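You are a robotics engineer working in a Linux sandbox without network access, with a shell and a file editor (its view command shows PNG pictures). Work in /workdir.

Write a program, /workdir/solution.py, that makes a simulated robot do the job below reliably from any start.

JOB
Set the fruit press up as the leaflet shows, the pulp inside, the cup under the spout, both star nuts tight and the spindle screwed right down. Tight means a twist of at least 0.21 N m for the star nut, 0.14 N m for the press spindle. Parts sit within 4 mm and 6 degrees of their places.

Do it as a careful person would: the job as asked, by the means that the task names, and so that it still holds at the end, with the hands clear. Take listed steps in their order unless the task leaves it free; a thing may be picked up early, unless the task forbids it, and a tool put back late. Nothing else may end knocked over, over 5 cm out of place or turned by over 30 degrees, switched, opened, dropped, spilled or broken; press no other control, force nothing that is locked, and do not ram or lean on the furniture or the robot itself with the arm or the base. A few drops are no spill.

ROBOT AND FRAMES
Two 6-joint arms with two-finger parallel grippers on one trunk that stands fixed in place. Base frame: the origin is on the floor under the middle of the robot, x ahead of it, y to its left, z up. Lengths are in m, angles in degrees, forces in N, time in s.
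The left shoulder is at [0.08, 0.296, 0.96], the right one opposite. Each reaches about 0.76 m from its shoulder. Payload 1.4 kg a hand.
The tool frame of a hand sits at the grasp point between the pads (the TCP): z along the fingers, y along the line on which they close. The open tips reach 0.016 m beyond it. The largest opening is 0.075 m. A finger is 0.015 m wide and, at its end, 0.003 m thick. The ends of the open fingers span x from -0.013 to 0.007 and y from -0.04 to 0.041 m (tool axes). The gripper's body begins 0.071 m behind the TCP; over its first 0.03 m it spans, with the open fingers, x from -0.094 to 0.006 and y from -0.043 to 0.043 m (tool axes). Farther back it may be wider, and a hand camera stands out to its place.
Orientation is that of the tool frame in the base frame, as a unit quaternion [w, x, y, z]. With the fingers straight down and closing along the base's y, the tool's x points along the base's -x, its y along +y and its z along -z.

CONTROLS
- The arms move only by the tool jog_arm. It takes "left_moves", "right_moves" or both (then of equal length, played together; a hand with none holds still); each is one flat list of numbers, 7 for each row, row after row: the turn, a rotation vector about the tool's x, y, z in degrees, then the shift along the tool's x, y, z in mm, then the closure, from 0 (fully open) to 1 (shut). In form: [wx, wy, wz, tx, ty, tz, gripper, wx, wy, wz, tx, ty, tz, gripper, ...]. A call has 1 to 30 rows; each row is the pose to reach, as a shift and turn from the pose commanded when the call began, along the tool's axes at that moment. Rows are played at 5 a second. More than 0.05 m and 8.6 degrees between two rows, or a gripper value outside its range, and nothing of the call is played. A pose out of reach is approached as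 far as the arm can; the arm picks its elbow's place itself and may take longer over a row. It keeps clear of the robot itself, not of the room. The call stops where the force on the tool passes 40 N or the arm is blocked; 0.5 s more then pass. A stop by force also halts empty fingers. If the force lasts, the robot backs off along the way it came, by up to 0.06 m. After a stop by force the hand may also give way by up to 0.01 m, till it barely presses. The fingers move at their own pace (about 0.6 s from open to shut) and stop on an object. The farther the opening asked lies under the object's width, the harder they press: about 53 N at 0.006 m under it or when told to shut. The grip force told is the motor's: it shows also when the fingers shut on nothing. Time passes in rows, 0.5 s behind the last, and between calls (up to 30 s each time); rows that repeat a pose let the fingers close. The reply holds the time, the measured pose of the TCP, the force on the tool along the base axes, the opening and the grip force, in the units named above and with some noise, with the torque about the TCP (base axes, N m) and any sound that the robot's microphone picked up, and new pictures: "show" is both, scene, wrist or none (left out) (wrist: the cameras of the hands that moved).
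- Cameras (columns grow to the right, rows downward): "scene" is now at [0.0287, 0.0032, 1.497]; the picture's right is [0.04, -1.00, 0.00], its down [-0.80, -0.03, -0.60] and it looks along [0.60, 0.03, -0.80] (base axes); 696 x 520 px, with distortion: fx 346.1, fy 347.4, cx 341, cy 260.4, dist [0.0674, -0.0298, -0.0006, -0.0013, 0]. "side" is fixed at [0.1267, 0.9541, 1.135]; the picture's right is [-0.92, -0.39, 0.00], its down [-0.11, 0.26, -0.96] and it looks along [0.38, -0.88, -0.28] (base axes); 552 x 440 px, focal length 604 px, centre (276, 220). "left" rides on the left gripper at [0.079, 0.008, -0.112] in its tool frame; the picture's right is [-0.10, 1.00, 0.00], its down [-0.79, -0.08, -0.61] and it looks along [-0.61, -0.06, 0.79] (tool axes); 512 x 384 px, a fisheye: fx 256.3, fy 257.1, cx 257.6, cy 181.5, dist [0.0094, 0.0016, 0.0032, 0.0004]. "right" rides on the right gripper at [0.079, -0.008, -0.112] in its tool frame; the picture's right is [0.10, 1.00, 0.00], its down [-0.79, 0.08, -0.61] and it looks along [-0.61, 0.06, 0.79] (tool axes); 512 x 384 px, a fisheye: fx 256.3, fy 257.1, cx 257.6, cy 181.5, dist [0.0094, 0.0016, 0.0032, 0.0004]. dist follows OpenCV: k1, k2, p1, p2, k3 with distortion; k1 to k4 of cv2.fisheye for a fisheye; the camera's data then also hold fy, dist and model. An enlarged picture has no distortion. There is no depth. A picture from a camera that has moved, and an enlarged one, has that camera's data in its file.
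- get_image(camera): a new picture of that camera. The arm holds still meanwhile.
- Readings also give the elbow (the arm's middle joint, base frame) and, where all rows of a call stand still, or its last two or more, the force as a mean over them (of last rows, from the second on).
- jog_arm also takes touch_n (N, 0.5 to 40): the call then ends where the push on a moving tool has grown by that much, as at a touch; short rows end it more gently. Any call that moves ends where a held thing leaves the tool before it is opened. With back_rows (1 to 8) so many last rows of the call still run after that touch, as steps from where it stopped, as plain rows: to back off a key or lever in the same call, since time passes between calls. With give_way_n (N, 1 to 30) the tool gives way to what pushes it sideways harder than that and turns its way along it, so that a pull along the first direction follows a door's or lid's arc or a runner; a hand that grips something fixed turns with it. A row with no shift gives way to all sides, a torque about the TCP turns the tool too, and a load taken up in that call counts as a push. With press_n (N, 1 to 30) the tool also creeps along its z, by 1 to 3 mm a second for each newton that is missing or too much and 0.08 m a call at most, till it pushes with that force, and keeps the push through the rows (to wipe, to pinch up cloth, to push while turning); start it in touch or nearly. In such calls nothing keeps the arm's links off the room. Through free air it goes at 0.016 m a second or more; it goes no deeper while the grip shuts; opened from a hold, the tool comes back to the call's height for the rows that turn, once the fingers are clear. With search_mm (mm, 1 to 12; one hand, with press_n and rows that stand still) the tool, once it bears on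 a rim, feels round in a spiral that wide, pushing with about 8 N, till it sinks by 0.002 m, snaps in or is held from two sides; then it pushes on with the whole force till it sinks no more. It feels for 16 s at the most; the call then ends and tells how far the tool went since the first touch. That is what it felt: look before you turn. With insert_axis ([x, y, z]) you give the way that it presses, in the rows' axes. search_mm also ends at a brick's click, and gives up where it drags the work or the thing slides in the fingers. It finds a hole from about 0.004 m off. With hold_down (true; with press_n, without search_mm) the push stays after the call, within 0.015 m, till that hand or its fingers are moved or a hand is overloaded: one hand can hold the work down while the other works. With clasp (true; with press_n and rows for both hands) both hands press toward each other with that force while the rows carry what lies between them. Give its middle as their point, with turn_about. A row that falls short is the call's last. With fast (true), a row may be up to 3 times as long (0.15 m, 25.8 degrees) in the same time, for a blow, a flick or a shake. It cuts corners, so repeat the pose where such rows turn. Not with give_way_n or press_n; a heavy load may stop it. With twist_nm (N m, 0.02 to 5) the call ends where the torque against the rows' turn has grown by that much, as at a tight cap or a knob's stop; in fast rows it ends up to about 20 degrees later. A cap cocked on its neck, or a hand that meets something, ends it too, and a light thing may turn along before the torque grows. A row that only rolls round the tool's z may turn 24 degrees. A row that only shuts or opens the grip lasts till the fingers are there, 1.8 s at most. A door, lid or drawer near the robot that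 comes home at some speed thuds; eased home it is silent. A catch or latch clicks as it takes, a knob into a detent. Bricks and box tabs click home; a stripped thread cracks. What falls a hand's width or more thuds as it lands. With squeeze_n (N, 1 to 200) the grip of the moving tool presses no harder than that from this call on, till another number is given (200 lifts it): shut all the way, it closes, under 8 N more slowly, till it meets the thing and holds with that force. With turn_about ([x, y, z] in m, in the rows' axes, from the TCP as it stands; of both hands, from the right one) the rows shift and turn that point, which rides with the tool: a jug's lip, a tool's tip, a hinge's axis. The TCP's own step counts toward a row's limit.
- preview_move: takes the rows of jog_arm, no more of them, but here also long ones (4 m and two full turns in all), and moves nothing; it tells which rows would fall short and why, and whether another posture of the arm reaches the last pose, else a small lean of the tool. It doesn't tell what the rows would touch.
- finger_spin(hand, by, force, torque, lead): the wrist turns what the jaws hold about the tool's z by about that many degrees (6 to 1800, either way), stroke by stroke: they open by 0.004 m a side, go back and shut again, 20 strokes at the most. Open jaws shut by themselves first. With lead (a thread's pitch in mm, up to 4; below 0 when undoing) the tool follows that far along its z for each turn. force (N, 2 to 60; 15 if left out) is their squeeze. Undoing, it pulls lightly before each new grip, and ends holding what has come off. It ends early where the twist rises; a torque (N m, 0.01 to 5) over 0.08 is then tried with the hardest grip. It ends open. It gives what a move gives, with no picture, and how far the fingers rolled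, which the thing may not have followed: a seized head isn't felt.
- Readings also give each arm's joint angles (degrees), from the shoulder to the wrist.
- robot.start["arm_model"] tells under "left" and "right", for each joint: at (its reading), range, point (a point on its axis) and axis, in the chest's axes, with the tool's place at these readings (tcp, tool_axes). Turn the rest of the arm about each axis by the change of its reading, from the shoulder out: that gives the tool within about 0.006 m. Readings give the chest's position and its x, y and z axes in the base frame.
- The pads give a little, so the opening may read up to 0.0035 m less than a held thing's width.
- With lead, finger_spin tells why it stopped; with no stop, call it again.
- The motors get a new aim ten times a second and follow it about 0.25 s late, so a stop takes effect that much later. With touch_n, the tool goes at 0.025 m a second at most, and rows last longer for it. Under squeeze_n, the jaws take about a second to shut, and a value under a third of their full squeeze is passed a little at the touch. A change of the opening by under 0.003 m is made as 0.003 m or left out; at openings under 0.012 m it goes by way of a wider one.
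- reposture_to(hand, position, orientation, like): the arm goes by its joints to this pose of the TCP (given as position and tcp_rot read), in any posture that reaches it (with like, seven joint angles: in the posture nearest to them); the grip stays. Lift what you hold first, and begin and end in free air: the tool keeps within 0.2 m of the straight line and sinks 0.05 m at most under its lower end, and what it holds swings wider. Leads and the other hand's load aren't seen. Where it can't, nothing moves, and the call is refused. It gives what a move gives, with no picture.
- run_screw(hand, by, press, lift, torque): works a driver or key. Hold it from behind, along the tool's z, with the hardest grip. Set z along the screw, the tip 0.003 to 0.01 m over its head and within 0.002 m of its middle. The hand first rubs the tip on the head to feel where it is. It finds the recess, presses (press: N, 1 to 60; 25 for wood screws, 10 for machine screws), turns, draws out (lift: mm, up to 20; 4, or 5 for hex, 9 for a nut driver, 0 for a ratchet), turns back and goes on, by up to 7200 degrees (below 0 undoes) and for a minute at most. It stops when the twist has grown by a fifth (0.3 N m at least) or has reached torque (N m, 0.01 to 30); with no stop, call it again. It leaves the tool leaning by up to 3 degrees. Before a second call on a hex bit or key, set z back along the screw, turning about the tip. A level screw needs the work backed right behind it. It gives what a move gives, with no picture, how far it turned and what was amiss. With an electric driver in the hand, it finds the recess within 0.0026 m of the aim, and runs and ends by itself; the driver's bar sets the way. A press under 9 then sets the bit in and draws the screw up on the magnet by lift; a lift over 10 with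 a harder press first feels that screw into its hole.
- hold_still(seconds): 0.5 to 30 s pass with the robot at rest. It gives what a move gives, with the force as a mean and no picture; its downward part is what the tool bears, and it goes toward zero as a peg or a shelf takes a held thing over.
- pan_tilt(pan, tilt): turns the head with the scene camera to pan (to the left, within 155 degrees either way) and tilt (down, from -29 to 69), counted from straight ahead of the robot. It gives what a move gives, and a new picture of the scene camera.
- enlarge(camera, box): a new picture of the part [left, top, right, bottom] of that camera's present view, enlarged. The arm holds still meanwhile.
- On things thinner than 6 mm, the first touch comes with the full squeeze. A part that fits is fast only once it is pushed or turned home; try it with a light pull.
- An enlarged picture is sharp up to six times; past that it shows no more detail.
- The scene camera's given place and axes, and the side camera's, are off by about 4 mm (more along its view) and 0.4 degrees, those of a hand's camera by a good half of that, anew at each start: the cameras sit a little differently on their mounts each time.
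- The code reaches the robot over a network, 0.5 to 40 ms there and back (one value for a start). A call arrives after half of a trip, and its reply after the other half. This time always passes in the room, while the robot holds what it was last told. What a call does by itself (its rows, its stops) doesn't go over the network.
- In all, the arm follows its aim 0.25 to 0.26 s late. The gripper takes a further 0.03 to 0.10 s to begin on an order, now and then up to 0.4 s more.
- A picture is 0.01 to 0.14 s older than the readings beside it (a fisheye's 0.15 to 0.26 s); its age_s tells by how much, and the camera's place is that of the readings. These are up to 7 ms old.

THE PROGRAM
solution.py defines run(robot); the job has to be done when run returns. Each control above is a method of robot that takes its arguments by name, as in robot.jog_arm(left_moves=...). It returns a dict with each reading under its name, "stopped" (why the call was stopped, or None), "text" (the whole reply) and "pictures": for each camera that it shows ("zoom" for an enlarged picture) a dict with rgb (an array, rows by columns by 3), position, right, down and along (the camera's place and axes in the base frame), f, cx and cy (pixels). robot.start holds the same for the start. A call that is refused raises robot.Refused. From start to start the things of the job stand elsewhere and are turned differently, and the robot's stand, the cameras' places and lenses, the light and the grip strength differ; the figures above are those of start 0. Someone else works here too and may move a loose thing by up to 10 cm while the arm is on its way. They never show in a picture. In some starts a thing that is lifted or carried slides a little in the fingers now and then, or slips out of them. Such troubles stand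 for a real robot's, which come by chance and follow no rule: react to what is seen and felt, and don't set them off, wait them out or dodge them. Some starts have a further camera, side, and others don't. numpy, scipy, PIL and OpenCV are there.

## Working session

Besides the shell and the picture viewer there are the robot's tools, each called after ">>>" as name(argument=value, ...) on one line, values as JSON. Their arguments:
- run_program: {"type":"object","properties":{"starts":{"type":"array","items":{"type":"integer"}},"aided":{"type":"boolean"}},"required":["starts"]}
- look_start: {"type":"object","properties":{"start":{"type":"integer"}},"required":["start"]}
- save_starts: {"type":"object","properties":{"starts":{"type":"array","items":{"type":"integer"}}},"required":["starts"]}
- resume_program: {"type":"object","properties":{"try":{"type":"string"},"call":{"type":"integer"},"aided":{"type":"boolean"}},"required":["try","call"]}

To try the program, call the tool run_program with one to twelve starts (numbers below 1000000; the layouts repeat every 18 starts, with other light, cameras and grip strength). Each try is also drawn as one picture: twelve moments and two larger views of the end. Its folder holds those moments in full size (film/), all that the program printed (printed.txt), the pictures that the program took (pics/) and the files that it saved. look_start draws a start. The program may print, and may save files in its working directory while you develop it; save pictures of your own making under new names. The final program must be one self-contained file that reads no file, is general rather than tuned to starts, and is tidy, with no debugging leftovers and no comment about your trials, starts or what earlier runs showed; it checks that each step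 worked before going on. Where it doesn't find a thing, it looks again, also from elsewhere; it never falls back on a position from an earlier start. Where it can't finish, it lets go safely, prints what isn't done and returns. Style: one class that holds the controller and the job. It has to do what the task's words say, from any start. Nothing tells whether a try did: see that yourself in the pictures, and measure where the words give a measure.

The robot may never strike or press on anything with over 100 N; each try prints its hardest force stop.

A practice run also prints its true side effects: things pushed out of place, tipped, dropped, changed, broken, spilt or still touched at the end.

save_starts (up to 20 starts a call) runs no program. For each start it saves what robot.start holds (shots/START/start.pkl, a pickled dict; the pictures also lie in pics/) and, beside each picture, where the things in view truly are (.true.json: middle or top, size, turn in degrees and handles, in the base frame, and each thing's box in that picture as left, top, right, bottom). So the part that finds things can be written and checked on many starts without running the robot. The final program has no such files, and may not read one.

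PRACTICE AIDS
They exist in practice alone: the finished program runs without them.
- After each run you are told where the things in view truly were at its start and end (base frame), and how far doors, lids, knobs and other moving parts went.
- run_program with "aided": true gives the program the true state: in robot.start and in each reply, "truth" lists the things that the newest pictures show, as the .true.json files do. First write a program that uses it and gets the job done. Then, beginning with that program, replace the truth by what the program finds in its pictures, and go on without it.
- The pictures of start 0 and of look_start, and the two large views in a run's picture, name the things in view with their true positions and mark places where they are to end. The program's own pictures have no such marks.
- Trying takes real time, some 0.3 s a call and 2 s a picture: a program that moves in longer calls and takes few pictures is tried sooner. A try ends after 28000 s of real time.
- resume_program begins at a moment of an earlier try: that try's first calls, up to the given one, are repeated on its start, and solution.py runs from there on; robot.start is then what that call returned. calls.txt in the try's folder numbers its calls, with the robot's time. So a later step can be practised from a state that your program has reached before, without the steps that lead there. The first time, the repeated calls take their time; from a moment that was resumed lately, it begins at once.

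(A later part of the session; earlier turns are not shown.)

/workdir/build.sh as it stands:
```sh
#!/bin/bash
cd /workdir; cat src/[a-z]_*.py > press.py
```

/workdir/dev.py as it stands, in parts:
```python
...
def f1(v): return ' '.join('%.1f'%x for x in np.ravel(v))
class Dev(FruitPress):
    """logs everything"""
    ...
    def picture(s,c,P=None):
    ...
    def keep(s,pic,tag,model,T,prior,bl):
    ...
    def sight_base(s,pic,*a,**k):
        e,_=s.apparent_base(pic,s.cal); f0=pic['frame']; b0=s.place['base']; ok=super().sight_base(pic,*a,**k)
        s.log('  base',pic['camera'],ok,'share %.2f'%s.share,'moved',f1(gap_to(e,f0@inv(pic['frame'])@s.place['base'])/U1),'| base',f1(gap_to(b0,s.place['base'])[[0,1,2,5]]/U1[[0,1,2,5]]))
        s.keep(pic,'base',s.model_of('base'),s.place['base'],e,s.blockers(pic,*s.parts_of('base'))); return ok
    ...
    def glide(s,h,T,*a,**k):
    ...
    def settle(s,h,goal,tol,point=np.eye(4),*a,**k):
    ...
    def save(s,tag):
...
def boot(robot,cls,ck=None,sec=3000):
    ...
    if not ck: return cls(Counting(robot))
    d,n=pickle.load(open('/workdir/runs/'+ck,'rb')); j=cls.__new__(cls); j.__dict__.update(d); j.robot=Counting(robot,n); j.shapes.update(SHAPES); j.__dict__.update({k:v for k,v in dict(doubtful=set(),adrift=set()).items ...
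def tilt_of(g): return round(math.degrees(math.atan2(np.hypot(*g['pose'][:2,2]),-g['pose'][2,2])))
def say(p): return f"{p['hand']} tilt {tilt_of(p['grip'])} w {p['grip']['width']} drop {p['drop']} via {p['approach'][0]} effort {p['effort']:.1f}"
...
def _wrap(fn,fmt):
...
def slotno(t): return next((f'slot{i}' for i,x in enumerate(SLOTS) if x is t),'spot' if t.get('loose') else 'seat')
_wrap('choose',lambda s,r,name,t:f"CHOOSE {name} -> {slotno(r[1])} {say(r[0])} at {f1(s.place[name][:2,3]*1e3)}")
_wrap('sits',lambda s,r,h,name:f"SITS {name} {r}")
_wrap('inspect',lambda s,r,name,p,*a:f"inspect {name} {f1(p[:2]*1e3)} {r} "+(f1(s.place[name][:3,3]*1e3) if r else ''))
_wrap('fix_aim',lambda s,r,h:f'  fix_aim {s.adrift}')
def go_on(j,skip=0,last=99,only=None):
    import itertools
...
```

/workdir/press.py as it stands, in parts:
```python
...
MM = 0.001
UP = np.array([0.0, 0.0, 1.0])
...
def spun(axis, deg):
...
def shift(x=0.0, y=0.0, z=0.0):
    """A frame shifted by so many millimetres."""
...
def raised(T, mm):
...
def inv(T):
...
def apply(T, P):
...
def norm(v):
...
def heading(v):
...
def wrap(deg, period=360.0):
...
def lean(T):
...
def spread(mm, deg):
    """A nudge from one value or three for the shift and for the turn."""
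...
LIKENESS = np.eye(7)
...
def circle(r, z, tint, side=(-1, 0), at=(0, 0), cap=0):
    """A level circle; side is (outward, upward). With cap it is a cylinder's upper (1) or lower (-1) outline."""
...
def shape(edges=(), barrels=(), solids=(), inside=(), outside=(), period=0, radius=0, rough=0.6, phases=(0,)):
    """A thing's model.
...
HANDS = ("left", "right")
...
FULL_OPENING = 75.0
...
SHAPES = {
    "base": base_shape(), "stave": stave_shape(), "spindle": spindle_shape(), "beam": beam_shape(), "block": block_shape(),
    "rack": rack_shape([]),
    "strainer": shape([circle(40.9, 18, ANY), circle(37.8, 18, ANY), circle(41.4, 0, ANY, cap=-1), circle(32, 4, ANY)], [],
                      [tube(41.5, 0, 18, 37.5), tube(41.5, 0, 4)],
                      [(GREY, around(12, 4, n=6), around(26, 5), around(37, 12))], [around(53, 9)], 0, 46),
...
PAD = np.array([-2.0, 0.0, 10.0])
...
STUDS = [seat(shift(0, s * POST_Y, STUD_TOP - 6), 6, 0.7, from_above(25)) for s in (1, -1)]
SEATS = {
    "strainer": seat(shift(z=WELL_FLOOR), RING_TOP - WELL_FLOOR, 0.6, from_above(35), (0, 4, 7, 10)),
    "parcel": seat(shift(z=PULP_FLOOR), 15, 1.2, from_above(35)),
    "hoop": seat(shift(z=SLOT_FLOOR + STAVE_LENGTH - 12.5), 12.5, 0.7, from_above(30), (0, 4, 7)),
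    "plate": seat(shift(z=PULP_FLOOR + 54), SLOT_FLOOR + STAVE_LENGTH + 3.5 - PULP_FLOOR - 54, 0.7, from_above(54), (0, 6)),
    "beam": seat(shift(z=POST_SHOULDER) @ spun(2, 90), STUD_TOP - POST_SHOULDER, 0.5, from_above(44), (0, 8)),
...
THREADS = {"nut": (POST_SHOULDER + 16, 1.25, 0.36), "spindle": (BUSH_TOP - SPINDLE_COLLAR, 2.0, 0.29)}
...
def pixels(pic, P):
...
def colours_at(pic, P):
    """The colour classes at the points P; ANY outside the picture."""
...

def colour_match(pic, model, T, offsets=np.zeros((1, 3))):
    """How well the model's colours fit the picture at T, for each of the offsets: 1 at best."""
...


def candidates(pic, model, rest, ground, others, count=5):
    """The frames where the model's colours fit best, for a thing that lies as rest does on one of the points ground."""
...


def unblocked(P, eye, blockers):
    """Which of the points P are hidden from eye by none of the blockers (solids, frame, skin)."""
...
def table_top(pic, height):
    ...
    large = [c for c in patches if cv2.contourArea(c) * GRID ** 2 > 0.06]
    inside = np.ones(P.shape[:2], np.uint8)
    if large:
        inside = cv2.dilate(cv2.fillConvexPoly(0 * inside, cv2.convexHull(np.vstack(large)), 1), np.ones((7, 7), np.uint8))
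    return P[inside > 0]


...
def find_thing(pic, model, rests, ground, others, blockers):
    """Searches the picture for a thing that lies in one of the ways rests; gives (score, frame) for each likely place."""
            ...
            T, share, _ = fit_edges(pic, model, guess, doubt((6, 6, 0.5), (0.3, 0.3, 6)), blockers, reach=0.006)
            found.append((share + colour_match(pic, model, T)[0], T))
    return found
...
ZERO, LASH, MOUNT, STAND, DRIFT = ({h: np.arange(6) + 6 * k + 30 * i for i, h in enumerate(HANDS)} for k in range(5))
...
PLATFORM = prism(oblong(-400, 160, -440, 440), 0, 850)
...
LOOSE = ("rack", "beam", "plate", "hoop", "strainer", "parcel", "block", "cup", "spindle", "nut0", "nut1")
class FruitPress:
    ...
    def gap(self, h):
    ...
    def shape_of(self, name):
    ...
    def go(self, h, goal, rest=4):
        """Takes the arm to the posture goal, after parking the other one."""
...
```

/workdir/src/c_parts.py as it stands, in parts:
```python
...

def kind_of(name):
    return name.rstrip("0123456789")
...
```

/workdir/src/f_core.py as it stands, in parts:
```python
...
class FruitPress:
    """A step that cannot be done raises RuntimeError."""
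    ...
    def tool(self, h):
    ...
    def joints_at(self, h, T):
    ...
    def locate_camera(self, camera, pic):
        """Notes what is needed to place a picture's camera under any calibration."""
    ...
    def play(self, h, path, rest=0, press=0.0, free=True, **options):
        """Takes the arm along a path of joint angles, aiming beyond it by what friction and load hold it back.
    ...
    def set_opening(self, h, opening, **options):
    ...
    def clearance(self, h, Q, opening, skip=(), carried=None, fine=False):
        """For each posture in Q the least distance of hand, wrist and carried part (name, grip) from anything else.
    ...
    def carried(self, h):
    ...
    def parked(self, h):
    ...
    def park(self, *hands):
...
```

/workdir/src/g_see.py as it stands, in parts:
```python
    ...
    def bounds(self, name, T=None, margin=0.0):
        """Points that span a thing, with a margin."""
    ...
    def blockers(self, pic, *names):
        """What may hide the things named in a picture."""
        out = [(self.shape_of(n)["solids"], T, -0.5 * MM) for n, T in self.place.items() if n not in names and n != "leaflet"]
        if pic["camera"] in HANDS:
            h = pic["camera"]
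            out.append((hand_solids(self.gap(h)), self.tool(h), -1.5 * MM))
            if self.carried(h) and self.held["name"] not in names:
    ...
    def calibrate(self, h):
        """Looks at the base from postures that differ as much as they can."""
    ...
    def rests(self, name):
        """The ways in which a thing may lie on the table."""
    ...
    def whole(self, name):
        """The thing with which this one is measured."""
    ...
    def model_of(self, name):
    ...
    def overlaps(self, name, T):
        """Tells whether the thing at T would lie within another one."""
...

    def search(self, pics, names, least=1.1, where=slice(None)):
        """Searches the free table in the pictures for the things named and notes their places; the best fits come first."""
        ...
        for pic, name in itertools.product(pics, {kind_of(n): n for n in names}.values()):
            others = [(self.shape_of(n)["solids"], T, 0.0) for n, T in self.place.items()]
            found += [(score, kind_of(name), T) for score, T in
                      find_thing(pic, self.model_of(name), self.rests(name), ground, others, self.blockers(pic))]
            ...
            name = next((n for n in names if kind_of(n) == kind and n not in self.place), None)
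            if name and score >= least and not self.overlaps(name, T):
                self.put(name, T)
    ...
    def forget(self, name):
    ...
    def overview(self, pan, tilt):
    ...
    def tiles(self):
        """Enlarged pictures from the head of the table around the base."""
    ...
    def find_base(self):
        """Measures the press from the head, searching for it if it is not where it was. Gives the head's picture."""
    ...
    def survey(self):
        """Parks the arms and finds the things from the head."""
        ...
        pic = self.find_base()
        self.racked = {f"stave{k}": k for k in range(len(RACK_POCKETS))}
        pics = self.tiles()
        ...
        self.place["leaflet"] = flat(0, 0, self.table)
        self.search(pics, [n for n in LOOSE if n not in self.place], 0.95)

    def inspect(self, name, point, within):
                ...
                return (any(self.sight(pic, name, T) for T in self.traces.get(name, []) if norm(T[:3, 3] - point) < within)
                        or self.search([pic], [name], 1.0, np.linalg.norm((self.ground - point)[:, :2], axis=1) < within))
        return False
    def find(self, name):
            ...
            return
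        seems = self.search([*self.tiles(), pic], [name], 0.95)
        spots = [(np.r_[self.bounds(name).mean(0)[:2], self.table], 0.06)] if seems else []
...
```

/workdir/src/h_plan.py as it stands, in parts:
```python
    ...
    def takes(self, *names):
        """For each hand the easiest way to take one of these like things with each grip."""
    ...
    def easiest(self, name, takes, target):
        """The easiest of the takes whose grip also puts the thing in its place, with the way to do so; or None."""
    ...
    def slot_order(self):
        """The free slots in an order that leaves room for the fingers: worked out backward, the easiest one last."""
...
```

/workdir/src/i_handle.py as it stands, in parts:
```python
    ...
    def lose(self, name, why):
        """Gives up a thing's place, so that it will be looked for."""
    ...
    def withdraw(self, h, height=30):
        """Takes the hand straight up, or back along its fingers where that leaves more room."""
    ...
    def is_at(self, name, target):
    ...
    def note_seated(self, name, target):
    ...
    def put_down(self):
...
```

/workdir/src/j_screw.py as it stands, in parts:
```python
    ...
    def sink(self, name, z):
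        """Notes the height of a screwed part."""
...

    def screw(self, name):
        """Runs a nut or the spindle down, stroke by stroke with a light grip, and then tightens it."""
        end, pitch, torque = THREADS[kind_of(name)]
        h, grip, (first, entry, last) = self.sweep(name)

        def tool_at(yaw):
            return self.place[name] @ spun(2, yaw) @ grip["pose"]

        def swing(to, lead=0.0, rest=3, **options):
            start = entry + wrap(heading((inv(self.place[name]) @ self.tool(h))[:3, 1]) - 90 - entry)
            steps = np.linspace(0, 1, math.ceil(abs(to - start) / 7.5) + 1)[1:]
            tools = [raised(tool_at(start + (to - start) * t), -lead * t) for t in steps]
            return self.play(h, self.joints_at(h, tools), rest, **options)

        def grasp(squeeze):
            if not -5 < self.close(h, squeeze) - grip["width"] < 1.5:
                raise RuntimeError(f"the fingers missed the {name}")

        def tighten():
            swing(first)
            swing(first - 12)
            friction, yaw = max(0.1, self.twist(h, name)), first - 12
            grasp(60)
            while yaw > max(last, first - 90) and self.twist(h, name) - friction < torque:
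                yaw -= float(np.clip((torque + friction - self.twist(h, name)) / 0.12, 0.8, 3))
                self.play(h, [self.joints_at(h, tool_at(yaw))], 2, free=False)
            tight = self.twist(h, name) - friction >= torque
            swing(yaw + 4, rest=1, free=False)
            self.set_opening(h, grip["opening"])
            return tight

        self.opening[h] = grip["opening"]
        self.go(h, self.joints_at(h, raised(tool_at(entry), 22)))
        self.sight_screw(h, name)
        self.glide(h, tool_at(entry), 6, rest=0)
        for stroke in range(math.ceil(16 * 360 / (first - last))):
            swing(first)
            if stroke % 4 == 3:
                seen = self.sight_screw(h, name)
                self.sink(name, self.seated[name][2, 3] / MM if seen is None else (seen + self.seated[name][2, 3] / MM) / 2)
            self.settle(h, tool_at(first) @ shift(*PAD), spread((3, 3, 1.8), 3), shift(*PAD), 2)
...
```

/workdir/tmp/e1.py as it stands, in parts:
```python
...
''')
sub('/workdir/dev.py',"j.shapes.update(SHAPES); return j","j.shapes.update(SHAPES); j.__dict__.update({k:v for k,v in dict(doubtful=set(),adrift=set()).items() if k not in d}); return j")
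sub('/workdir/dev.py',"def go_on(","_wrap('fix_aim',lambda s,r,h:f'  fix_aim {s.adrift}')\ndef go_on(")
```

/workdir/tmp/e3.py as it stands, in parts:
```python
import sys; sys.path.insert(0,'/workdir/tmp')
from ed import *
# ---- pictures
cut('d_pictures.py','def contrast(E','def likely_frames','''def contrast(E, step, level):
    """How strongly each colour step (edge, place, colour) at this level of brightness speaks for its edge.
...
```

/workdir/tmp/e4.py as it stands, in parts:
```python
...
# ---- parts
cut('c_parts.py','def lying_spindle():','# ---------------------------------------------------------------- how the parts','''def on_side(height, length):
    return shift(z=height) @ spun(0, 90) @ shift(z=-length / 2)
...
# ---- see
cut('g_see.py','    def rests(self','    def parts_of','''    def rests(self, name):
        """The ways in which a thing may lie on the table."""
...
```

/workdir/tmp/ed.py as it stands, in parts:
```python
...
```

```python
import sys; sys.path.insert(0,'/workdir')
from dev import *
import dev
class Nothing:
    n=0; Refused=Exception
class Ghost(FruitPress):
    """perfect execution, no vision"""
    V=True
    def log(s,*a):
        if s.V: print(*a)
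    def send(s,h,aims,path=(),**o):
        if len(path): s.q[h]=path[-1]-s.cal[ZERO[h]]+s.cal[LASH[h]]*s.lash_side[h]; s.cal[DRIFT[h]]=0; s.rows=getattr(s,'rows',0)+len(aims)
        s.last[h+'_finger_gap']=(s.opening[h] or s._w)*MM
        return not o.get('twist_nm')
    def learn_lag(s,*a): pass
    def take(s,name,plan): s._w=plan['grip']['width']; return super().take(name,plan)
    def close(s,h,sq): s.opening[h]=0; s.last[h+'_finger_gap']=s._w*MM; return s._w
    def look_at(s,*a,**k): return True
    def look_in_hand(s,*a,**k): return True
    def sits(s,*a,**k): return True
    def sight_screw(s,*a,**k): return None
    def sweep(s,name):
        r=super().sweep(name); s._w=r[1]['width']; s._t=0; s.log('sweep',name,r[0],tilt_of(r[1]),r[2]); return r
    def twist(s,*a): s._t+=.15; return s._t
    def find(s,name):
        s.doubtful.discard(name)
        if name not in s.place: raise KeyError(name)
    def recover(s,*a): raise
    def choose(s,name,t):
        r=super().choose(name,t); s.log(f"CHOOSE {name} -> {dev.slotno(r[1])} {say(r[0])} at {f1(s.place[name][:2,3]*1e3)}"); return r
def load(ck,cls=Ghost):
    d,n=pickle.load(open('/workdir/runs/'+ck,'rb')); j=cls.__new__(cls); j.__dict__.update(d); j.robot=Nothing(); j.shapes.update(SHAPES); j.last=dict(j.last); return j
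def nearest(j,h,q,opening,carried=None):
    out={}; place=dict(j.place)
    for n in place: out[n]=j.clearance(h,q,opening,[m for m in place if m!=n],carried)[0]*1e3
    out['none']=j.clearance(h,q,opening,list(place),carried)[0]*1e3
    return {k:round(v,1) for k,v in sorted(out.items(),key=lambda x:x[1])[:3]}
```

```bash
cd /workdir; for s in 3 5 6 8 9; do awk '/sweep/{printf "\n%s %s %s %s:", FILENAME, $4,$5,$6} /twist/{ if ($NF>44 && $NF<47 || $NF>60) printf "\n   [%s]", $4; else printf " %s", $4}' runs/022_start$s/log.txt; done | cut -c1-260
```

```text
runs/022_start3/log.txt nut0 right 6:
   [0.05] 0.05 0.22 0.33 0.32 0.31 0.28 0.31 0.35 0.39 0.44 0.39 0.41 0.46 0.39 0.47
runs/022_start3/log.txt nut1 left 36:
   [0.13] 0.16 0.40 0.42 0.37 0.41 0.42 0.49 0.46 0.47 0.54
runs/022_start3/log.txt spindle right 30:
   [0.17] 0.12 0.16 0.16 0.17 0.18 0.23 0.17 0.21 0.12 0.19 0.16 0.16 0.12 0.19 0.16 0.20 0.13 0.15 0.13 0.17 0.16 0.13 0.13 0.13 0.12 0.14 0.13 0.14 0.18 0.18 0.16 0.16 0.18 0.17
runs/022_start5/log.txt nut0 right 6:
   [0.07] 0.06 0.41 0.33 0.30 0.39 0.34 0.36 0.34 0.40 0.34 0.39 0.48
runs/022_start5/log.txt nut1 right 36:
   [0.13] 0.17 0.23 0.26 0.31 0.33 0.34 0.34 0.40 0.40 0.26 0.42 0.31 0.41 0.32 0.33 0.40 0.51
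runs/022_start5/log.txt spindle right 24:
   [0.12] 0.17 0.31 0.35 0.33 0.38 0.37 0.37 0.35 0.38 0.40
runs/022_start6/log.txt nut0 right 12:
   [0.13] 0.11 0.35 0.41 0.40 0.40 0.40 0.43 0.43 0.46 0.45 0.48 0.46 0.52
runs/022_start6/log.txt nut1 left 24:
   [0.14] 0.21 0.34 0.34 0.39 0.34 0.46 0.39 0.43 0.48 0.52
runs/022_start6/log.txt spindle right 36:
   [0.14] 0.13 0.17 0.16 0.13 0.17 0.18 0.14 0.14 0.14 0.15 0.18 0.13 0.20 0.17 0.14 0.18 0.18 0.16 0.19 0.15 0.15 0.13 0.16 0.12 0.13 0.13 0.12 0.13 0.16 0.12 0.12 0.13 0.13 0.14 0.17 0.19 0.18
   [0.15] 0.11 0.33 0.33 0.33 0.34 0.38 0.35 0.34 0.33 0.36 0.32 0.41 0.46
runs/022_start8/log.txt nut0 right 24:
   [0.16] 0.25 0.35 0.33 0.38 0.37 0.46 0.32 0.50 0.52 0.49 0.52 0.48 0.52 0.52 0.60
runs/022_start8/log.txt nut1 left 12:
runs/022_start9/log.txt nut0 right 36:
   [0.15] 0.22 0.27 0.44 0.38 0.48 0.46 0.48 0.51
runs/022_start9/log.txt nut1 left 12:
   [0.14] 0.17 0.30 0.39 0.48 0.49 0.53
```

```bash
cd /workdir; cat > tmp/e5.py <<'EOF'
from ed import *
cut('j_screw.py','    def screw(self',None,'''    def screw(self, name):
        """Runs a nut or the spindle down, stroke by stroke with a light grip, and then tightens it."""
        end, pitch, torque = THREADS[kind_of(name)]
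        h, grip, (first, entry, last) = self.sweep(name)
        lead = pitch * (first - last) / 360

        def height():
            return self.seated[name][2, 3] / MM

        def tool_at(yaw):
            return self.place[name] @ spun(2, yaw) @ grip["pose"]

        def swing(to, lead=0.0, rest=3, **options):
            start = entry + wrap(heading((inv(self.place[name]) @ self.tool(h))[:3, 1]) - 90 - entry)
            steps = np.linspace(0, 1, math.ceil(abs(to - start) / (12 if options.get("fast") else 7.5)) + 1)[1:]
            tools = [raised(tool_at(start + (to - start) * t), -lead * t) for t in steps]
            return self.play(h, self.joints_at(h, tools), rest, **options)

        def grasp(squeeze):
            if not self.grasp(h, grip, squeeze):
                self.lose(name, "is not between the fingers")

        def tighten():
            swing(first, fast=True)
            swing(first - 12)
            friction, yaw, twists = max(0.12, self.twist(h, name)), first - 12, [0.0]
            grasp(60)
            while yaw > max(last, first - (50 if max(twists) > 0.12 else 26)) and np.mean(twists[-2:]) < torque:
                yaw -= float(np.clip((torque - twists[-1]) / 0.12, 1, 3))
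                self.play(h, [self.joints_at(h, tool_at(yaw))], 2, free=False)
                twists.append(self.twist(h, name) - friction)
            swing(yaw + 4, rest=1, free=False)
            self.set_opening(h, grip["opening"])
            return np.mean(twists[-2:]) >= torque or np.mean(twists[-4:]) >= 0.8 * torque

        self.opening[h] = grip["opening"]
        self.go(h, self.joints_at(h, raised(tool_at(entry), 22)))
        self.sight_screw(h, name)
        self.glide(h, tool_at(entry), 6, rest=0)
        for stroke in range(math.ceil(2 * (height() - end + 3) / lead)):
            swing(first, fast=True)
            if stroke % 4 == 3:
                self.sink(name, (height() + (self.sight_screw(h, name) or height())) / 2)
            self.settle(h, tool_at(first) @ shift(*PAD), spread((3, 3, 1.8), 3), shift(*PAD), 2)
            grasp(18)
            manner = {"twist_nm": 0.1} if height() - lead < end + 1.5 else {"fast": True}
            free = swing(last, lead, 1, free=False, press=1.0, **manner)
            self.set_opening(h, grip["opening"])
            self.sink(name, height() - lead * free)
            if not free and tighten():
                break
        else:
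            raise RuntimeError(f"the {name} does not get tight")
        swing(entry, fast=True)
        self.glide(h, raised(tool_at(entry), 22), 7)
        if (self.sight_screw(h, name) or end) > end + 3:
            raise RuntimeError(f"the {name} is stuck before it is right down")
        self.sink(name, end)
''')
EOF
cd tmp && python e5.py && cd .. && cat > src/k_job.py <<'EOF'

    # ------------------------------------------------------------ the job

    def draw_back(self):
        """Takes the hands out of whatever they are in, and parks them."""
        for h in HANDS:
            if not self.parked(h):
                if not self.carried(h) and self.opening[h] == 0:
                    self.set_opening(h, min(self.gap(h) + 14, FULL_OPENING))
                self.withdraw(h, 40)
                self.park(h)

    def persist(self, attempt, *args):
        """Repeats an attempt until it tells that it is done; after a mishap the hands draw back and the press is measured anew."""
        troubled = False
        for _ in range(TRIES):
            try:
                if troubled:
                    self.draw_back()
                    self.find_base()
                troubled = False
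                if attempt(*args):
                    return
            except RuntimeError as trouble:
                print(f"Trying again: {trouble}.")
                troubled = True
        raise RuntimeError("too many attempts have failed")

    def sits_on(self, name, target):
        return name in self.seated and np.allclose(self.seated[name][:2, 3], target["pose"][:2, 3])

    def advance(self, name, target):
        """Takes a thing one move nearer to the target, and screws it down if it has a thread. Tells whether that is done."""
        if not self.held and not self.sits_on(name, target):
            if self.whole(name) not in self.place:
                self.find(self.whole(name))
            if self.is_at(name, target):
                self.note_seated(name, target)
            else:
                self.take(name, *self.choose(name, target))
        if self.held:
            self.put_down()
        if self.sits_on(name, target) and kind_of(name) in THREADS:
            self.screw(name)
        return self.sits_on(name, target)

    def prepare(self):
        if not self.racked:
            self.survey()
        for h in HANDS:
            self.calibrate(h)
        if "rack" not in self.place:
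            self.find("rack")
        return True

    def fit_staves(self):
        for slot in self.slot_order():
            plan = self.easiest("stave", self.takes(*self.racked), slot)
            self.persist(self.advance, plan["name"] if plan else next(iter(self.racked)), slot)

    def fit_spindle(self):
        """The spindle's heading needs a closer look than the head's before a grip is chosen."""
        self.forget("spindle")
        self.persist(self.advance, "spindle", SEATS["spindle"])

    def steps(self):
        def fitting(name, target=None):
            return functools.partial(self.persist, self.advance, name, target or SEATS[name])

        return [("finding the parts", functools.partial(self.persist, self.prepare)), ("the strainer", fitting("strainer")),
                ("the pulp", fitting("parcel")), ("the staves", self.fit_staves), ("the hoop", fitting("hoop")),
                ("the pressing plate", fitting("plate")), ("the cross beam", fitting("beam")),
                ("the first star nut", fitting("nut0", STUDS[0])), ("the second star nut", fitting("nut1", STUDS[1])),
                ("the spindle", self.fit_spindle), ("the cup", fitting("cup"))]

    def let_go(self):
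        """Sets down what is held and takes the hands away."""
        self.draw_back()
        if self.held:
            self.held["stops"] = []
            self.put_down()
            self.draw_back()
        return True

    def run(self):
        steps = self.steps()
        try:
            while steps:
                steps[0][1]()
                steps.pop(0)
        except (RuntimeError, self.robot.Refused) as trouble:
            print(f"Stopped: {trouble}. Not done: {', '.join(name for name, _ in steps)}.")
        else:
            print("The press is set up.")
        try:
            self.let_go()
        except (RuntimeError, self.robot.Refused) as trouble:
            print(f"The hands are not clear: {trouble}.")


def run(robot):
    FruitPress(robot).run()
EOF
sed -i 's/^        return True\n\n    def run//' src/k_job.py; python - <<'EOF'
import sys; sys.path.insert(0,'/workdir/tmp')
from ed import *
sub('k_job.py','''            self.draw_back()
        return True

    def run''','''            self.draw_back()

    def run''')
s=open('/workdir/dev.py').read()
s=s.replace("class Dev(FruitPress):","_bf=press.best_fit; SH=[0]\ndef _best(*a):\n    r=_bf(*a); SH[0]=r[1]; return r\npress.best_fit=_best\nclass Dev(FruitPress):").replace("s.share,","SH[0],")
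s=s.replace("for k,v in dict(doubtful=set(),adrift=set()).items()","for k,v in dict(traces={},last_drop=None,adrift=set()).items()")
s=s.replace("""_wrap('sits',lambda s,r,h,name:f"SITS {name} {r}")""","""_wrap('sits',lambda s,r,h,name,t:f"SITS {name} {r}")
_wrap('seen_inside',lambda s,r,*a:f"  seen_inside {r}")
_wrap('sight',lambda s,r,pic,name,*a:f"  sight {pic['camera']} {name} {r}")
_wrap('find',lambda s,r,name:f"FOUND {name} {f1(s.place[name][:3,3]*1e3)} lean {lean(s.place[name]):.0f}")
_wrap('survey',lambda s,r:"SURVEY "+' '.join(f"{n}({s.place[n][0,3]*1e3:.0f},{s.place[n][1,3]*1e3:.0f})" if n in s.place else n+'(??)' for n in ('base',*LOOSE))+f" yaw {heading(s.place['base'][:3,0]):.0f}")
def _print(*a): print(*a); print('PRINT',*a,file=Dev.LOG)
press.print=_print
def _persist(s,attempt,*a):
    if a and a[0] in s.seated and kind_of(a[0]) in THREADS and a[0] in getattr(s,'finished',()): return
    if not a and s.calibrated==set(HANDS): return
    if a and a[0] in s.seated and kind_of(a[0]) not in THREADS: return
    FruitPress.persist(s,attempt,*a); s.finished=(*getattr(s,'finished',()),*a[:1]); s.save('%02d'%len(s.seated))
    if len(s.seated)>=getattr(s,'stop_at',99): raise KeyboardInterrupt
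Dev.persist=_persist
def _fs(s):
    if 'spindle' not in s.seated: s.forget('spindle')
    s.persist(s.advance,'spindle',SEATS['spindle'])
Dev.fit_spindle=_fs
def _fst(s):
    if s.racked: FruitPress.fit_staves(s)
Dev.fit_staves=_fst""")
i=s.index('def go_on')
s=s[:i]+'''def go_on(j,last=99):
    j.stop_at=last
    if not hasattr(j,'finished'): j.finished=tuple(j.seated)
    try: j.run(); j.log('END cpu %.0f'%time.process_time())
    except KeyboardInterrupt: j.log('STOP')
    except Exception as e: j.log('FAILED',traceback.format_exc()[-900:])
    try: j.overview(0,56); j.picture('scene',j.bounds('base',margin=.04))
    except Exception: pass
'''
open('/workdir/dev.py','w').write(s)
open('/workdir/tmp/ghost.py','w').write('''import sys; sys.path.insert(0,'/workdir')
from dev import *
import dev
press.print=print
class Nothing:
    n=0; Refused=KeyError
class Ghost(FruitPress):
    """perfect execution, no vision"""
    V=True
    def log(s,*a):
        if s.V: print(*a)
    def send(s,h,aims,path=(),**o):
        if len(path): s.q[h]=path[-1]-s.cal[ZERO[h]]+s.cal[LASH[h]]*s.lash_side[h]; s.cal[DRIFT[h]]=0; s.rows=getattr(s,'rows',0)+len(aims)
        s.last[h+'_finger_gap']=(s.opening[h] or s._w)*MM
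        return not o.get('twist_nm')
    def learn_lag(s,*a): pass
    def take(s,name,plan,stop): s._w=plan['grip']['width']; return super().take(name,plan,stop)
    def close(s,h,sq): s.opening[h]=0; s.last[h+'_finger_gap']=s._w*MM; return s._w
    def look_at(s,*a,**k): return True
    def look_in_hand(s,*a,**k): return True
    def sits(s,*a,**k): return True
    def sight_screw(s,*a,**k): return None
    def sweep(s,name):
        r=super().sweep(name); s._w=r[1]['width']; s._t=0; s.log('sweep',name,r[0],tilt_of(r[1]),r[2]); return r
    def twist(s,*a): s._t+=.15; return s._t
    def find(s,name): raise RuntimeError('missing '+name)
    def fit_spindle(s): s.persist(s.advance,'spindle',SEATS['spindle'])
    def prepare(s): return True
    def persist(s,attempt,*a):
        for k in range(4):
            if attempt(*a): return
        raise RuntimeError('loop')
    def choose(s,name,t):
        t0=time.process_time(); r=super().choose(name,t); s.trail=getattr(s,'trail',[])+[(name,dev.slotno(r[1]),r[0],time.process_time()-t0)]
        s.log(f"CHOOSE {name} -> {dev.slotno(r[1])} {say(r[0])} at {f1(s.place[name][:2,3]*1e3)}"); return r
def load(ck,cls=Ghost):
    d,n=pickle.load(open('/workdir/runs/'+ck,'rb')); j=cls.__new__(cls); j.__dict__.update(d); j.robot=Nothing(); j.shapes.update(SHAPES); j.last=dict(j.last)
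    j.__dict__.update({k:v for k,v in dict(traces={},last_drop=None,adrift=set()).items() if k not in d}); return j
def nearest(j,h,q,opening,carried=None):
    out={}; place=dict(j.place)
    for n in place: out[n]=j.clearance(h,q,opening,[m for m in place if m!=n],carried)[0]*1e3
    out['none']=j.clearance(h,q,opening,list(place),carried)[0]*1e3
    return {k:round(float(v),1) for k,v in sorted(out.items(),key=lambda x:x[1])[:3]}
''')
EOF
./build.sh; cat > tmp/sv.py <<'EOF'
from fake import *
from multiprocessing import Pool
cv2.setNumThreads(1)
OLD=pickle.load(open('/workdir/tmp/found.pkl','rb'))
def one(k):
    j=surveyed(k); o=OLD[k][0]
    d=[f"{n}:{'new' if n not in o else 'gone' if n not in j.place else '%.0f'%(norm(j.place[n][:3,3]-o[n][:3,3])*1e3)}" for n in ('base',*LOOSE) if (n in o)!=(n in j.place) or n in o and norm(j.place[n][:3,3]-o[n][:3,3])>0.006]
    print(k,'missing',[n for n in LOOSE if n not in j.place],d,flush=True)
    cv2.imwrite(f'/tmp/sv{k}.png',show(j,j.lens['scene'])) if 0 else 0
    return (j.place,j.shapes['leaflet'],j.ground,j.table)
if __name__=='__main__':
    R=Pool(2).map(one,range(18)); pickle.dump(R,open('/workdir/tmp/found2.pkl','wb'))
EOF
cd tmp; time timeout 500 python sv.py
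```

```text
3 missing [] ['spindle:16']
0 missing [] ['nut0:65', 'nut1:65']
1 missing [] []
4 missing [] []
2 missing [] []
5 missing [] []
6 missing [] ['nut0:231', 'nut1:230']
9 missing [] ['spindle:148', 'nut0:163', 'nut1:160']
7 missing [] []
10 missing [] ['parcel:6']
8 missing [] ['spindle:11']
11 missing [] []
15 missing [] ['spindle:481', 'nut0:433', 'nut1:366']
12 missing [] ['spindle:631']
13 missing [] []
16 missing [] []
14 missing [] ['spindle:7']
17 missing [] []
real	1m18.804s
user	2m31.891s
sys	0m2.015s
```

```bash
cd /workdir/tmp; cat vis.py | head -30; cat > sv2.py <<'EOF'
from fake import *
R=pickle.load(open('found2.pkl','rb')); OLD=pickle.load(open('found.pkl','rb'))
ims=[]
for k in map(int,sys.argv[1:]):
    j=FJ(Fake(k)); j.place=R[k][0]; p=j.locate_camera('scene',cam.load(sorted(glob.glob(f'/workdir/survey/{k}/*scene.png'))[-1]))
    im=cv2.resize(p['rgb'][:,:,::-1],None,fx=2,fy=2,interpolation=cv2.INTER_CUBIC)
    for pl,c in ((OLD[k][0],(255,0,0)),(R[k][0],(0,160,0))):
      for n in ('spindle','nut0','nut1','cup'):
        if n in pl:
            u=pixels(p,j.bounds(n,pl[n]).mean(0))*2; cv2.circle(im,tuple(int(v) for v in u),22 if c[0] else 26,c,1); cv2.putText(im,n[:2],(int(u[0])+20,int(u[1])-15),0,.5,c,1)
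    ims.append(im[300:800,200:1200])
cv2.imwrite('m.png',np.vstack(ims))
EOF
python sv2.py 9 12 15
```

```text
import sys; sys.path[:0]=['/workdir/tmp','/workdir']
from press import *
import glob,json,pickle,time
import cam
np.set_printoptions(suppress=True,linewidth=200,precision=2)
def load(f):
    p=cam.load(f); p['frame']=camera_frame(p); return p
def truth(s,name):
    o={}
    for f in glob.glob(f'/workdir/shots/{s}/pics/*.true.json'):
        for t in json.load(open(f))['things']:
            if t['name']==name: o[tuple(t['centre'])]=t
    return list(o.values())
def base_true(s):
    t=truth(s,'press base')[0]; return flat(*t['centre'][:2],0.74,t['yaw']-90)@frame((-0.030,0,0))
def draw(pic,items,sc=1.5,bl=()):
    im=cv2.resize(pic['rgb'][:,:,::-1],None,fx=sc,fy=sc,interpolation=cv2.INTER_CUBIC)
    for m,T,*c in items:
        E=seen_edges(pic,m,T,bl); U=pixels(pic,apply(T,E[:,:3]))*sc-.5
        for u in U: cv2.circle(im,(int(u[0]*8),int(u[1]*8)),7,c[0] if c else (0,255,0),-1,cv2.LINE_AA,3)
    return im
def grid(ims,nc,f='tmp/m.png'):
    h=max(i.shape[0] for i in ims); w=max(i.shape[1] for i in ims); g=np.zeros((h*-(-len(ims)//nc),w*nc,3),np.uint8)
    for k,i in enumerate(ims): g[k//nc*h:k//nc*h+i.shape[0],k%nc*w:k%nc*w+i.shape[1]]=i
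    cv2.imwrite(f,g)
PAL=np.array([[0,0,0],[255,255,255],[0,0,255],[40,40,40],[0,220,255],[30,80,140],[220,170,130]],np.uint8)
def scene(s): return load(sorted(glob.glob(f'/workdir/survey/{s}/*scene.png'))[-1])
def rectified(p,im,z=.75,step=.002):
    Y,X=np.meshgrid(np.arange(.62,-.62,-step),np.arange(.84,.12,-step)); return sample(im,pixels(p,np.stack([X,Y,0*X+z],-1)))
```

View /workdir/tmp/m.png

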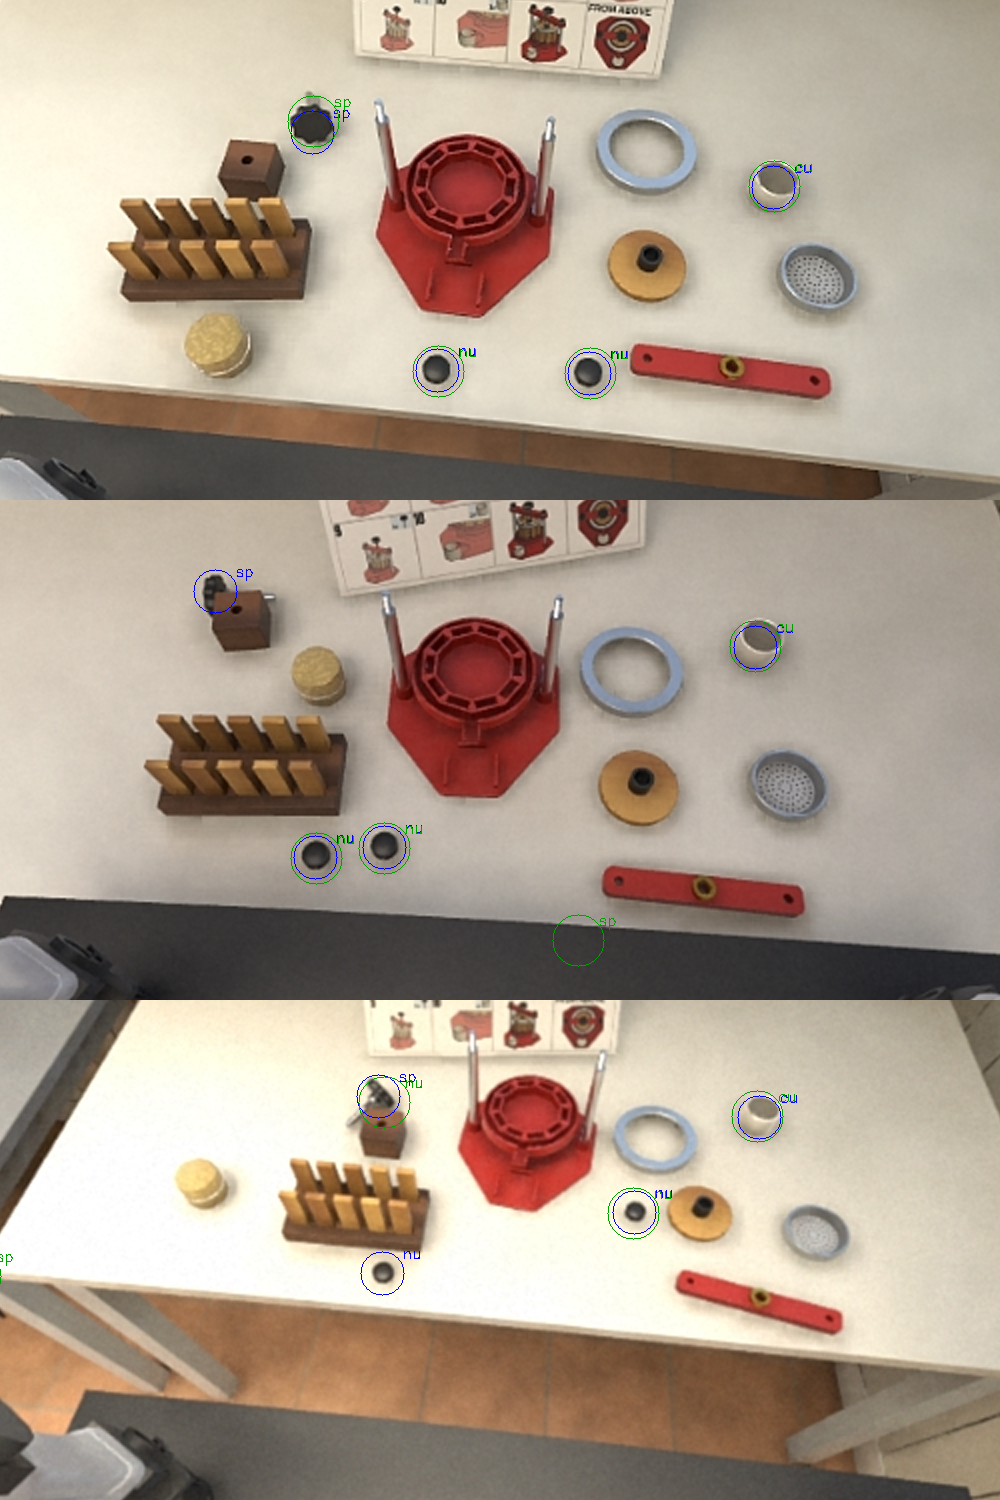

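```bash
cd /workdir/tmp; cat > e6.py <<'EOF'
from ed import *
cut('d_pictures.py','def colour_match','def candidates','''def colour_match(pic, model, T, offsets=np.zeros((1, 3)), blockers=()):
    """How well the model's colours fit the picture at T, for each of the offsets: 1 at best. A hidden point counts half."""
    def likeness(colour, P, unseen):
        seen = unblocked(apply(T, P), pic["frame"][:3, 3], blockers)
        return np.where(seen, LIKENESS[colour, colours_at(pic, apply(T, P) + offsets[:, None])], unseen)

    hits = np.hstack([likeness(colour, P, 0.5) for colour, P in model["inside"]])
    return hits.mean(1) - 0.5 * likeness(model["inside"][0][0], model["outside"], 0.0).mean(1)


''')
sub('d_pictures.py','colour_match(pic, model, T)[0]','colour_match(pic, model, T, blockers=blockers)[0]')
sub('d_pictures.py','''    inside = np.ones(P.shape[:2], np.uint8)
    if large:
        inside = cv2.dilate(cv2.fillConvexPoly(0 * inside, cv2.convexHull(np.vstack(large)), 1), np.ones((7, 7), np.uint8))
''','''    inside = np.ones(P.shape[:2], np.uint8)
    if large:
        inside = cv2.fillConvexPoly(0 * inside, cv2.convexHull(np.vstack(large)), 1)
''')
sub('g_see.py','''        if pic["camera"] in HANDS:
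            h = pic["camera"]
''','''        if pic["camera"] == "scene":
            out.append(([PLATFORM], np.eye(4), -4 * MM))
        else:
            h = pic["camera"]
''')
sub('g_see.py','''            others = [(self.shape_of(n)["solids"], T, 0.0) for n, T in self.place.items()]
''','''            others = [(self.shape_of(n)["solids"], T, 0.0) for n, T in self.place.items()] + [([PLATFORM], np.eye(4), 0.0)]
''')
EOF
python e6.py; ../build.sh; cat > sv3.py <<'EOF'
from fake import *
import press
from multiprocessing import Pool
cv2.setNumThreads(1)
OLD=pickle.load(open('/workdir/tmp/found.pkl','rb'))
def one(k):
    j=FJ(Fake(k)); j.survey()
    for n in ('spindle','nut0','nut1','cup'): j.place.pop(n,None)
    out=f'{k}'
    for name in ('spindle','nut0','cup'):
        ground=j.ground*[1,1,0]+j.table*UP; F=[]
        for pic in j.tiles():
            others=[(j.shape_of(n)["solids"], T, 0.0) for n, T in j.place.items()] + [([PLATFORM], np.eye(4), 0.0)]
            bl=j.blockers(pic)
            F+=[(s,T,colour_match(pic,j.model_of(name),T,blockers=bl)[0]) for s,T in find_thing(pic,j.model_of(name),j.rests(name),ground,others,bl) if not j.overlaps(name,T)]
        F.sort(key=lambda f:-f[0]); keep=[]
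        for s,T,c in F:
            m=j.bounds(name,T).mean(0)
            if all(norm(m-x[0])>.04 for x in keep): keep.append((m,s,c))
        def lab(m): return next((n[:2] for n in ('spindle','nut0','nut1','cup') if n in OLD[k][0] and norm(j.bounds(n,OLD[k][0][n]).mean(0)-m)<.04),'(%.0f,%.0f)'%tuple(m[:2]*1e3))
        out+=f' | {name[:3]}: '+' '.join(f'{lab(m)} {s:.2f}/{c:.2f}' for m,s,c in keep[:3 if name=='nut0' else 2])
    return out
if __name__=='__main__':
    for o in Pool(2).imap(one,range(18)): print(o,flush=True)
EOF
time timeout 550 python sv3.py
```

```text
0 | spi: sp 1.73/0.93 nu 0.89/0.56 | nut: nu 1.92/0.99 nu 1.88/0.95 sp 1.68/0.86 | cup: cu 1.75/0.88 (483,-289) 1.21/0.83
1 | spi: sp 1.51/0.75 (300,-702) 0.96/0.72 | nut: nu 1.95/0.95 nu 1.84/0.84 sp 1.37/0.69 | cup: cu 1.87/1.00 (328,-307) 1.28/0.82
2 | spi: sp 1.88/0.95 (300,-685) 1.03/0.76 | nut: nu 1.89/0.93 nu 1.87/0.89 sp 1.64/0.83 | cup: cu 1.87/1.00 (942,-678) 1.26/0.92
3 | spi: sp 1.65/0.75 nu 0.73/0.46 | nut: nu 2.00/1.00 nu 1.95/1.00 sp 1.49/0.85 | cup: cu 1.82/0.92 (485,-232) 1.15/0.88
4 | spi: sp 1.84/0.95 (272,-643) 0.98/0.81 | nut: nu 1.99/0.99 nu 1.94/0.94 sp 1.48/0.75 | cup: cu 1.74/0.96 (339,-486) 1.18/1.00
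5 | spi: sp 1.74/0.88 nu 1.04/0.72 | nut: nu 1.89/0.89 nu 1.89/0.89 sp 1.59/0.86 | cup: cu 1.80/0.92 (568,201) 1.51/0.87
6 | spi: sp 1.70/0.88 (541,-40) 1.09/0.86 | nut: nu 1.94/0.97 nu 1.94/1.00 sp 1.27/0.77 | cup: cu 1.74/0.92 (459,-227) 1.38/0.88
7 | spi: sp 1.64/0.90 (268,-714) 1.05/0.66 | nut: nu 1.95/0.95 nu 1.68/0.99 sp 1.26/0.58 | cup: cu 1.68/0.92 (649,185) 1.39/0.85
8 | spi: sp 1.42/0.85 (576,-567) 0.90/0.77 | nut: nu 1.84/0.84 nu 1.68/1.00 (432,-269) 1.43/0.64 | cup: cu 1.80/0.88 (927,719) 1.35/0.84
9 | spi: sp 1.55/0.88 nu 0.89/0.63 | nut: nu 1.96/1.00 nu 1.91/1.00 (443,-207) 1.39/0.65 | cup: cu 1.83/0.96 (400,-295) 1.21/0.79
10 | spi: sp 1.85/0.96 (533,-273) 0.63/0.37 | nut: nu 1.95/0.95 nu 1.90/0.91 sp 1.73/0.88 | cup: cu 1.90/0.96 sp 1.47/0.93
11 | spi: sp 1.67/0.84 (403,67) 0.86/0.47 | nut: nu 1.95/0.95 nu 1.95/0.95 sp 1.60/0.89 | cup: cu 1.77/0.88 (518,-290) 1.39/0.65
12 | spi: sp 1.19/0.79 (368,-317) 1.04/0.74 | nut: nu 1.93/1.00 nu 1.92/1.00 sp 1.71/0.84 | cup: cu 1.82/0.96 (336,-284) 1.23/0.88
13 | spi: sp 1.62/0.84 nu 0.97/0.79 | nut: nu 1.90/0.95 sp 1.31/0.80 nu 1.28/0.83 | cup: cu 1.84/0.92 (331,-417) 1.42/0.88
14 | spi: sp 1.60/0.85 (934,601) 1.13/0.87 | nut: nu 1.67/0.95 nu 1.65/0.95 sp 1.39/0.70 | cup: cu 1.94/1.00 (408,-496) 1.27/0.88
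15 | spi: sp 1.72/0.84 (1076,-703) 0.94/0.68 | nut: sp 1.84/0.91 nu 1.78/0.84 nu 1.70/0.73 | cup: cu 1.78/0.88 (541,-46) 1.38/0.93
16 | spi: sp 1.50/0.84 (800,-836) 1.01/0.78 | nut: nu 1.90/0.95 nu 1.89/0.95 sp 1.41/0.76 | cup: cu 1.92/1.00 (618,-449) 1.12/0.79
17 | spi: sp 1.66/0.93 (277,-500) 1.02/0.67 | nut: nu 1.82/0.82 nu 1.77/0.78 sp 1.45/0.84 | cup: cu 1.79/0.88 (389,-381) 1.20/0.78
real	1m44.146s
user	3m23.717s
sys	0m2.029s
```

```bash
cd /workdir/tmp; cat > e7.py <<'EOF'
from ed import *
sub('c_parts.py','def kind_of','''# The least score, of 2 at best, at which a search believes in a thing; small dark or grey things have lookalikes.
BELIEF = {"cup": 1.55, "nut": 1.5, "stave": 1.35}


def kind_of''')
sub('g_see.py','def search(self, pics, names, least=1.1, where=slice(None))','def search(self, pics, names, lenience=0.0, where=slice(None))')
sub('g_see.py','score >= least and','score >= BELIEF.get(kind, 1.15) - lenience and')
sub('g_see.py','''        self.search(pics, [n for n in LOOSE if n not in self.place], 0.95)
''','''        self.search(pics, ["spindle"])
        self.search(pics, ["nut0", "nut1"])
''')
sub('g_see.py','self.search([pic], [name], 1.0, np','self.search([pic], [name], 0.15, np')
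sub('g_see.py','self.search([*self.tiles(), pic], [name], 0.95)','self.search([*self.tiles(), pic], [name], 0.25)')
EOF
python e7.py; ../build.sh; time timeout 500 python sv.py
```

```text
3 missing [] ['spindle:16']
0 missing [] ['nut0:65', 'nut1:65']
1 missing [] []
4 missing [] []
2 missing [] []
5 missing [] []
6 missing [] ['nut0:231', 'nut1:230']
9 missing [] ['spindle:148', 'nut0:163', 'nut1:160']
7 missing [] []
10 missing [] ['parcel:6']
8 missing [] ['spindle:11']
11 missing [] []
12 missing [] ['spindle:15']
15 missing [] []
13 missing ['nut1'] ['nut1:gone']
16 missing [] []
14 missing [] ['spindle:7']
17 missing [] []
real	1m21.822s
user	2m38.550s
sys	0m1.504s
```

```bash
cd /workdir/tmp; cat > g1.py <<'EOF'
from ghost import *
from fake import Fake
from multiprocessing import Pool
FOUND=pickle.load(open('/workdir/tmp/found2.pkl','rb'))
def world(k,cls=Ghost):
    j=cls(Fake(k)); pl,j.shapes['leaflet'],j.ground,j.table=FOUND[k]; j.place=dict(pl); j.racked={f"stave{k}":k for k in range(10)}; j.calibrated=set(HANDS)
    j.q=dict(PARK); j.robot=Nothing(); j.last=dict(j.last); j.V=False
    if 'nut1' not in j.place: j.place['nut1']=pickle.load(open('/workdir/tmp/found.pkl','rb'))[k][0]['nut1']
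    return j
def brief(t): return f"{t[0][:3] if t[1][:4]!='slot' else ''}{t[1].replace('seat','').replace('slot','s')}:{t[2]['hand'][0]}{tilt_of(t[2]['grip'])}{'e' if t[2]['grip']['width']==24 else ''}/{t[2]['drop']}={t[2]['effort']:.1f}"
def one(k):
    j=world(k); t0=time.process_time(); out=[]; press.print=lambda *a: out.append(' '.join(a))
    j.run()
    return f"{k} cpu {time.process_time()-t0:.0f} rows {j.rows} "+' '.join(brief(t) for t in j.trail if t[2]['effort']>2.5 or t[1]=='spot' or t[0] in('cup','spindle'))+f' n={len(j.trail)} '+' '.join(out)
if __name__=='__main__':
    for o in Pool(2).imap(one,[int(a) for a in sys.argv[1:]] or range(18)): print(o,flush=True)
EOF
time timeout 570 python g1.py 0 1 2 3 5 9 11 12
```

```text
multiprocessing.pool.RemoteTraceback: 
"""
Traceback (most recent call last):
  File "/workdir/tmp/g1.py", line 14, in one
    return f"{k} cpu {time.process_time()-t0:.0f} rows {j.rows} "+' '.join(brief(t) for t in j.trail if t[2]['effort']>2.5 or t[1]=='spot' or t[0] in('cup','spindle'))+f' n={len(j.trail)} '+' '.join(out)
                                                        ^^^^^^
AttributeError: 'Ghost' object has no attribute 'rows'
"""

The above exception was the direct cause of the following exception:

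Traceback (most recent call last):
  File "/workdir/tmp/g1.py", line 16, in <module>
    for o in Pool(2).imap(one,[int(a) for a in sys.argv[1:]] or range(18)): print(o,flush=True)
             ~~~~~~~~~~~~^^^^^^^^^^^^^^^^^^^^^^^^^^^^^^^^^^^^^^^^^^^^^^^^^
AttributeError: 'Ghost' object has no attribute 'rows'

real	1m44.310s
user	3m19.674s
sys	0m6.207s
```

```bash
cd /workdir/tmp; sed -i "s/j.robot=Nothing(); j.last=dict(j.last); j.V=False/j.robot=Nothing(); j.last=dict(j.last); j.V=False; j.rows=0; j.trail=[]/" g1.py; time timeout 570 python g1.py 0 1 2 3
```

```text
0 cpu 99 rows 0  n=0 Stopped: no grip takes the strainer to its place. Not done: the strainer, the pulp, the staves, the hoop, the pressing plate, the cross beam, the first star nut, the second star nut, the spindle, the cup.
1 cpu 130 rows 0  n=0 Stopped: no grip takes the strainer to its place. Not done: the strainer, the pulp, the staves, the hoop, the pressing plate, the cross beam, the first star nut, the second star nut, the spindle, the cup.
2 cpu 23 rows 0  n=0 Stopped: no grip takes the strainer to its place. Not done: the strainer, the pulp, the staves, the hoop, the pressing plate, the cross beam, the first star nut, the second star nut, the spindle, the cup.
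3 cpu 30 rows 0  n=0 Stopped: no grip takes the strainer to its place. Not done: the strainer, the pulp, the staves, the hoop, the pressing plate, the cross beam, the first star nut, the second star nut, the spindle, the cup.
real	2m34.052s
user	4m33.181s
sys	0m9.275s
```

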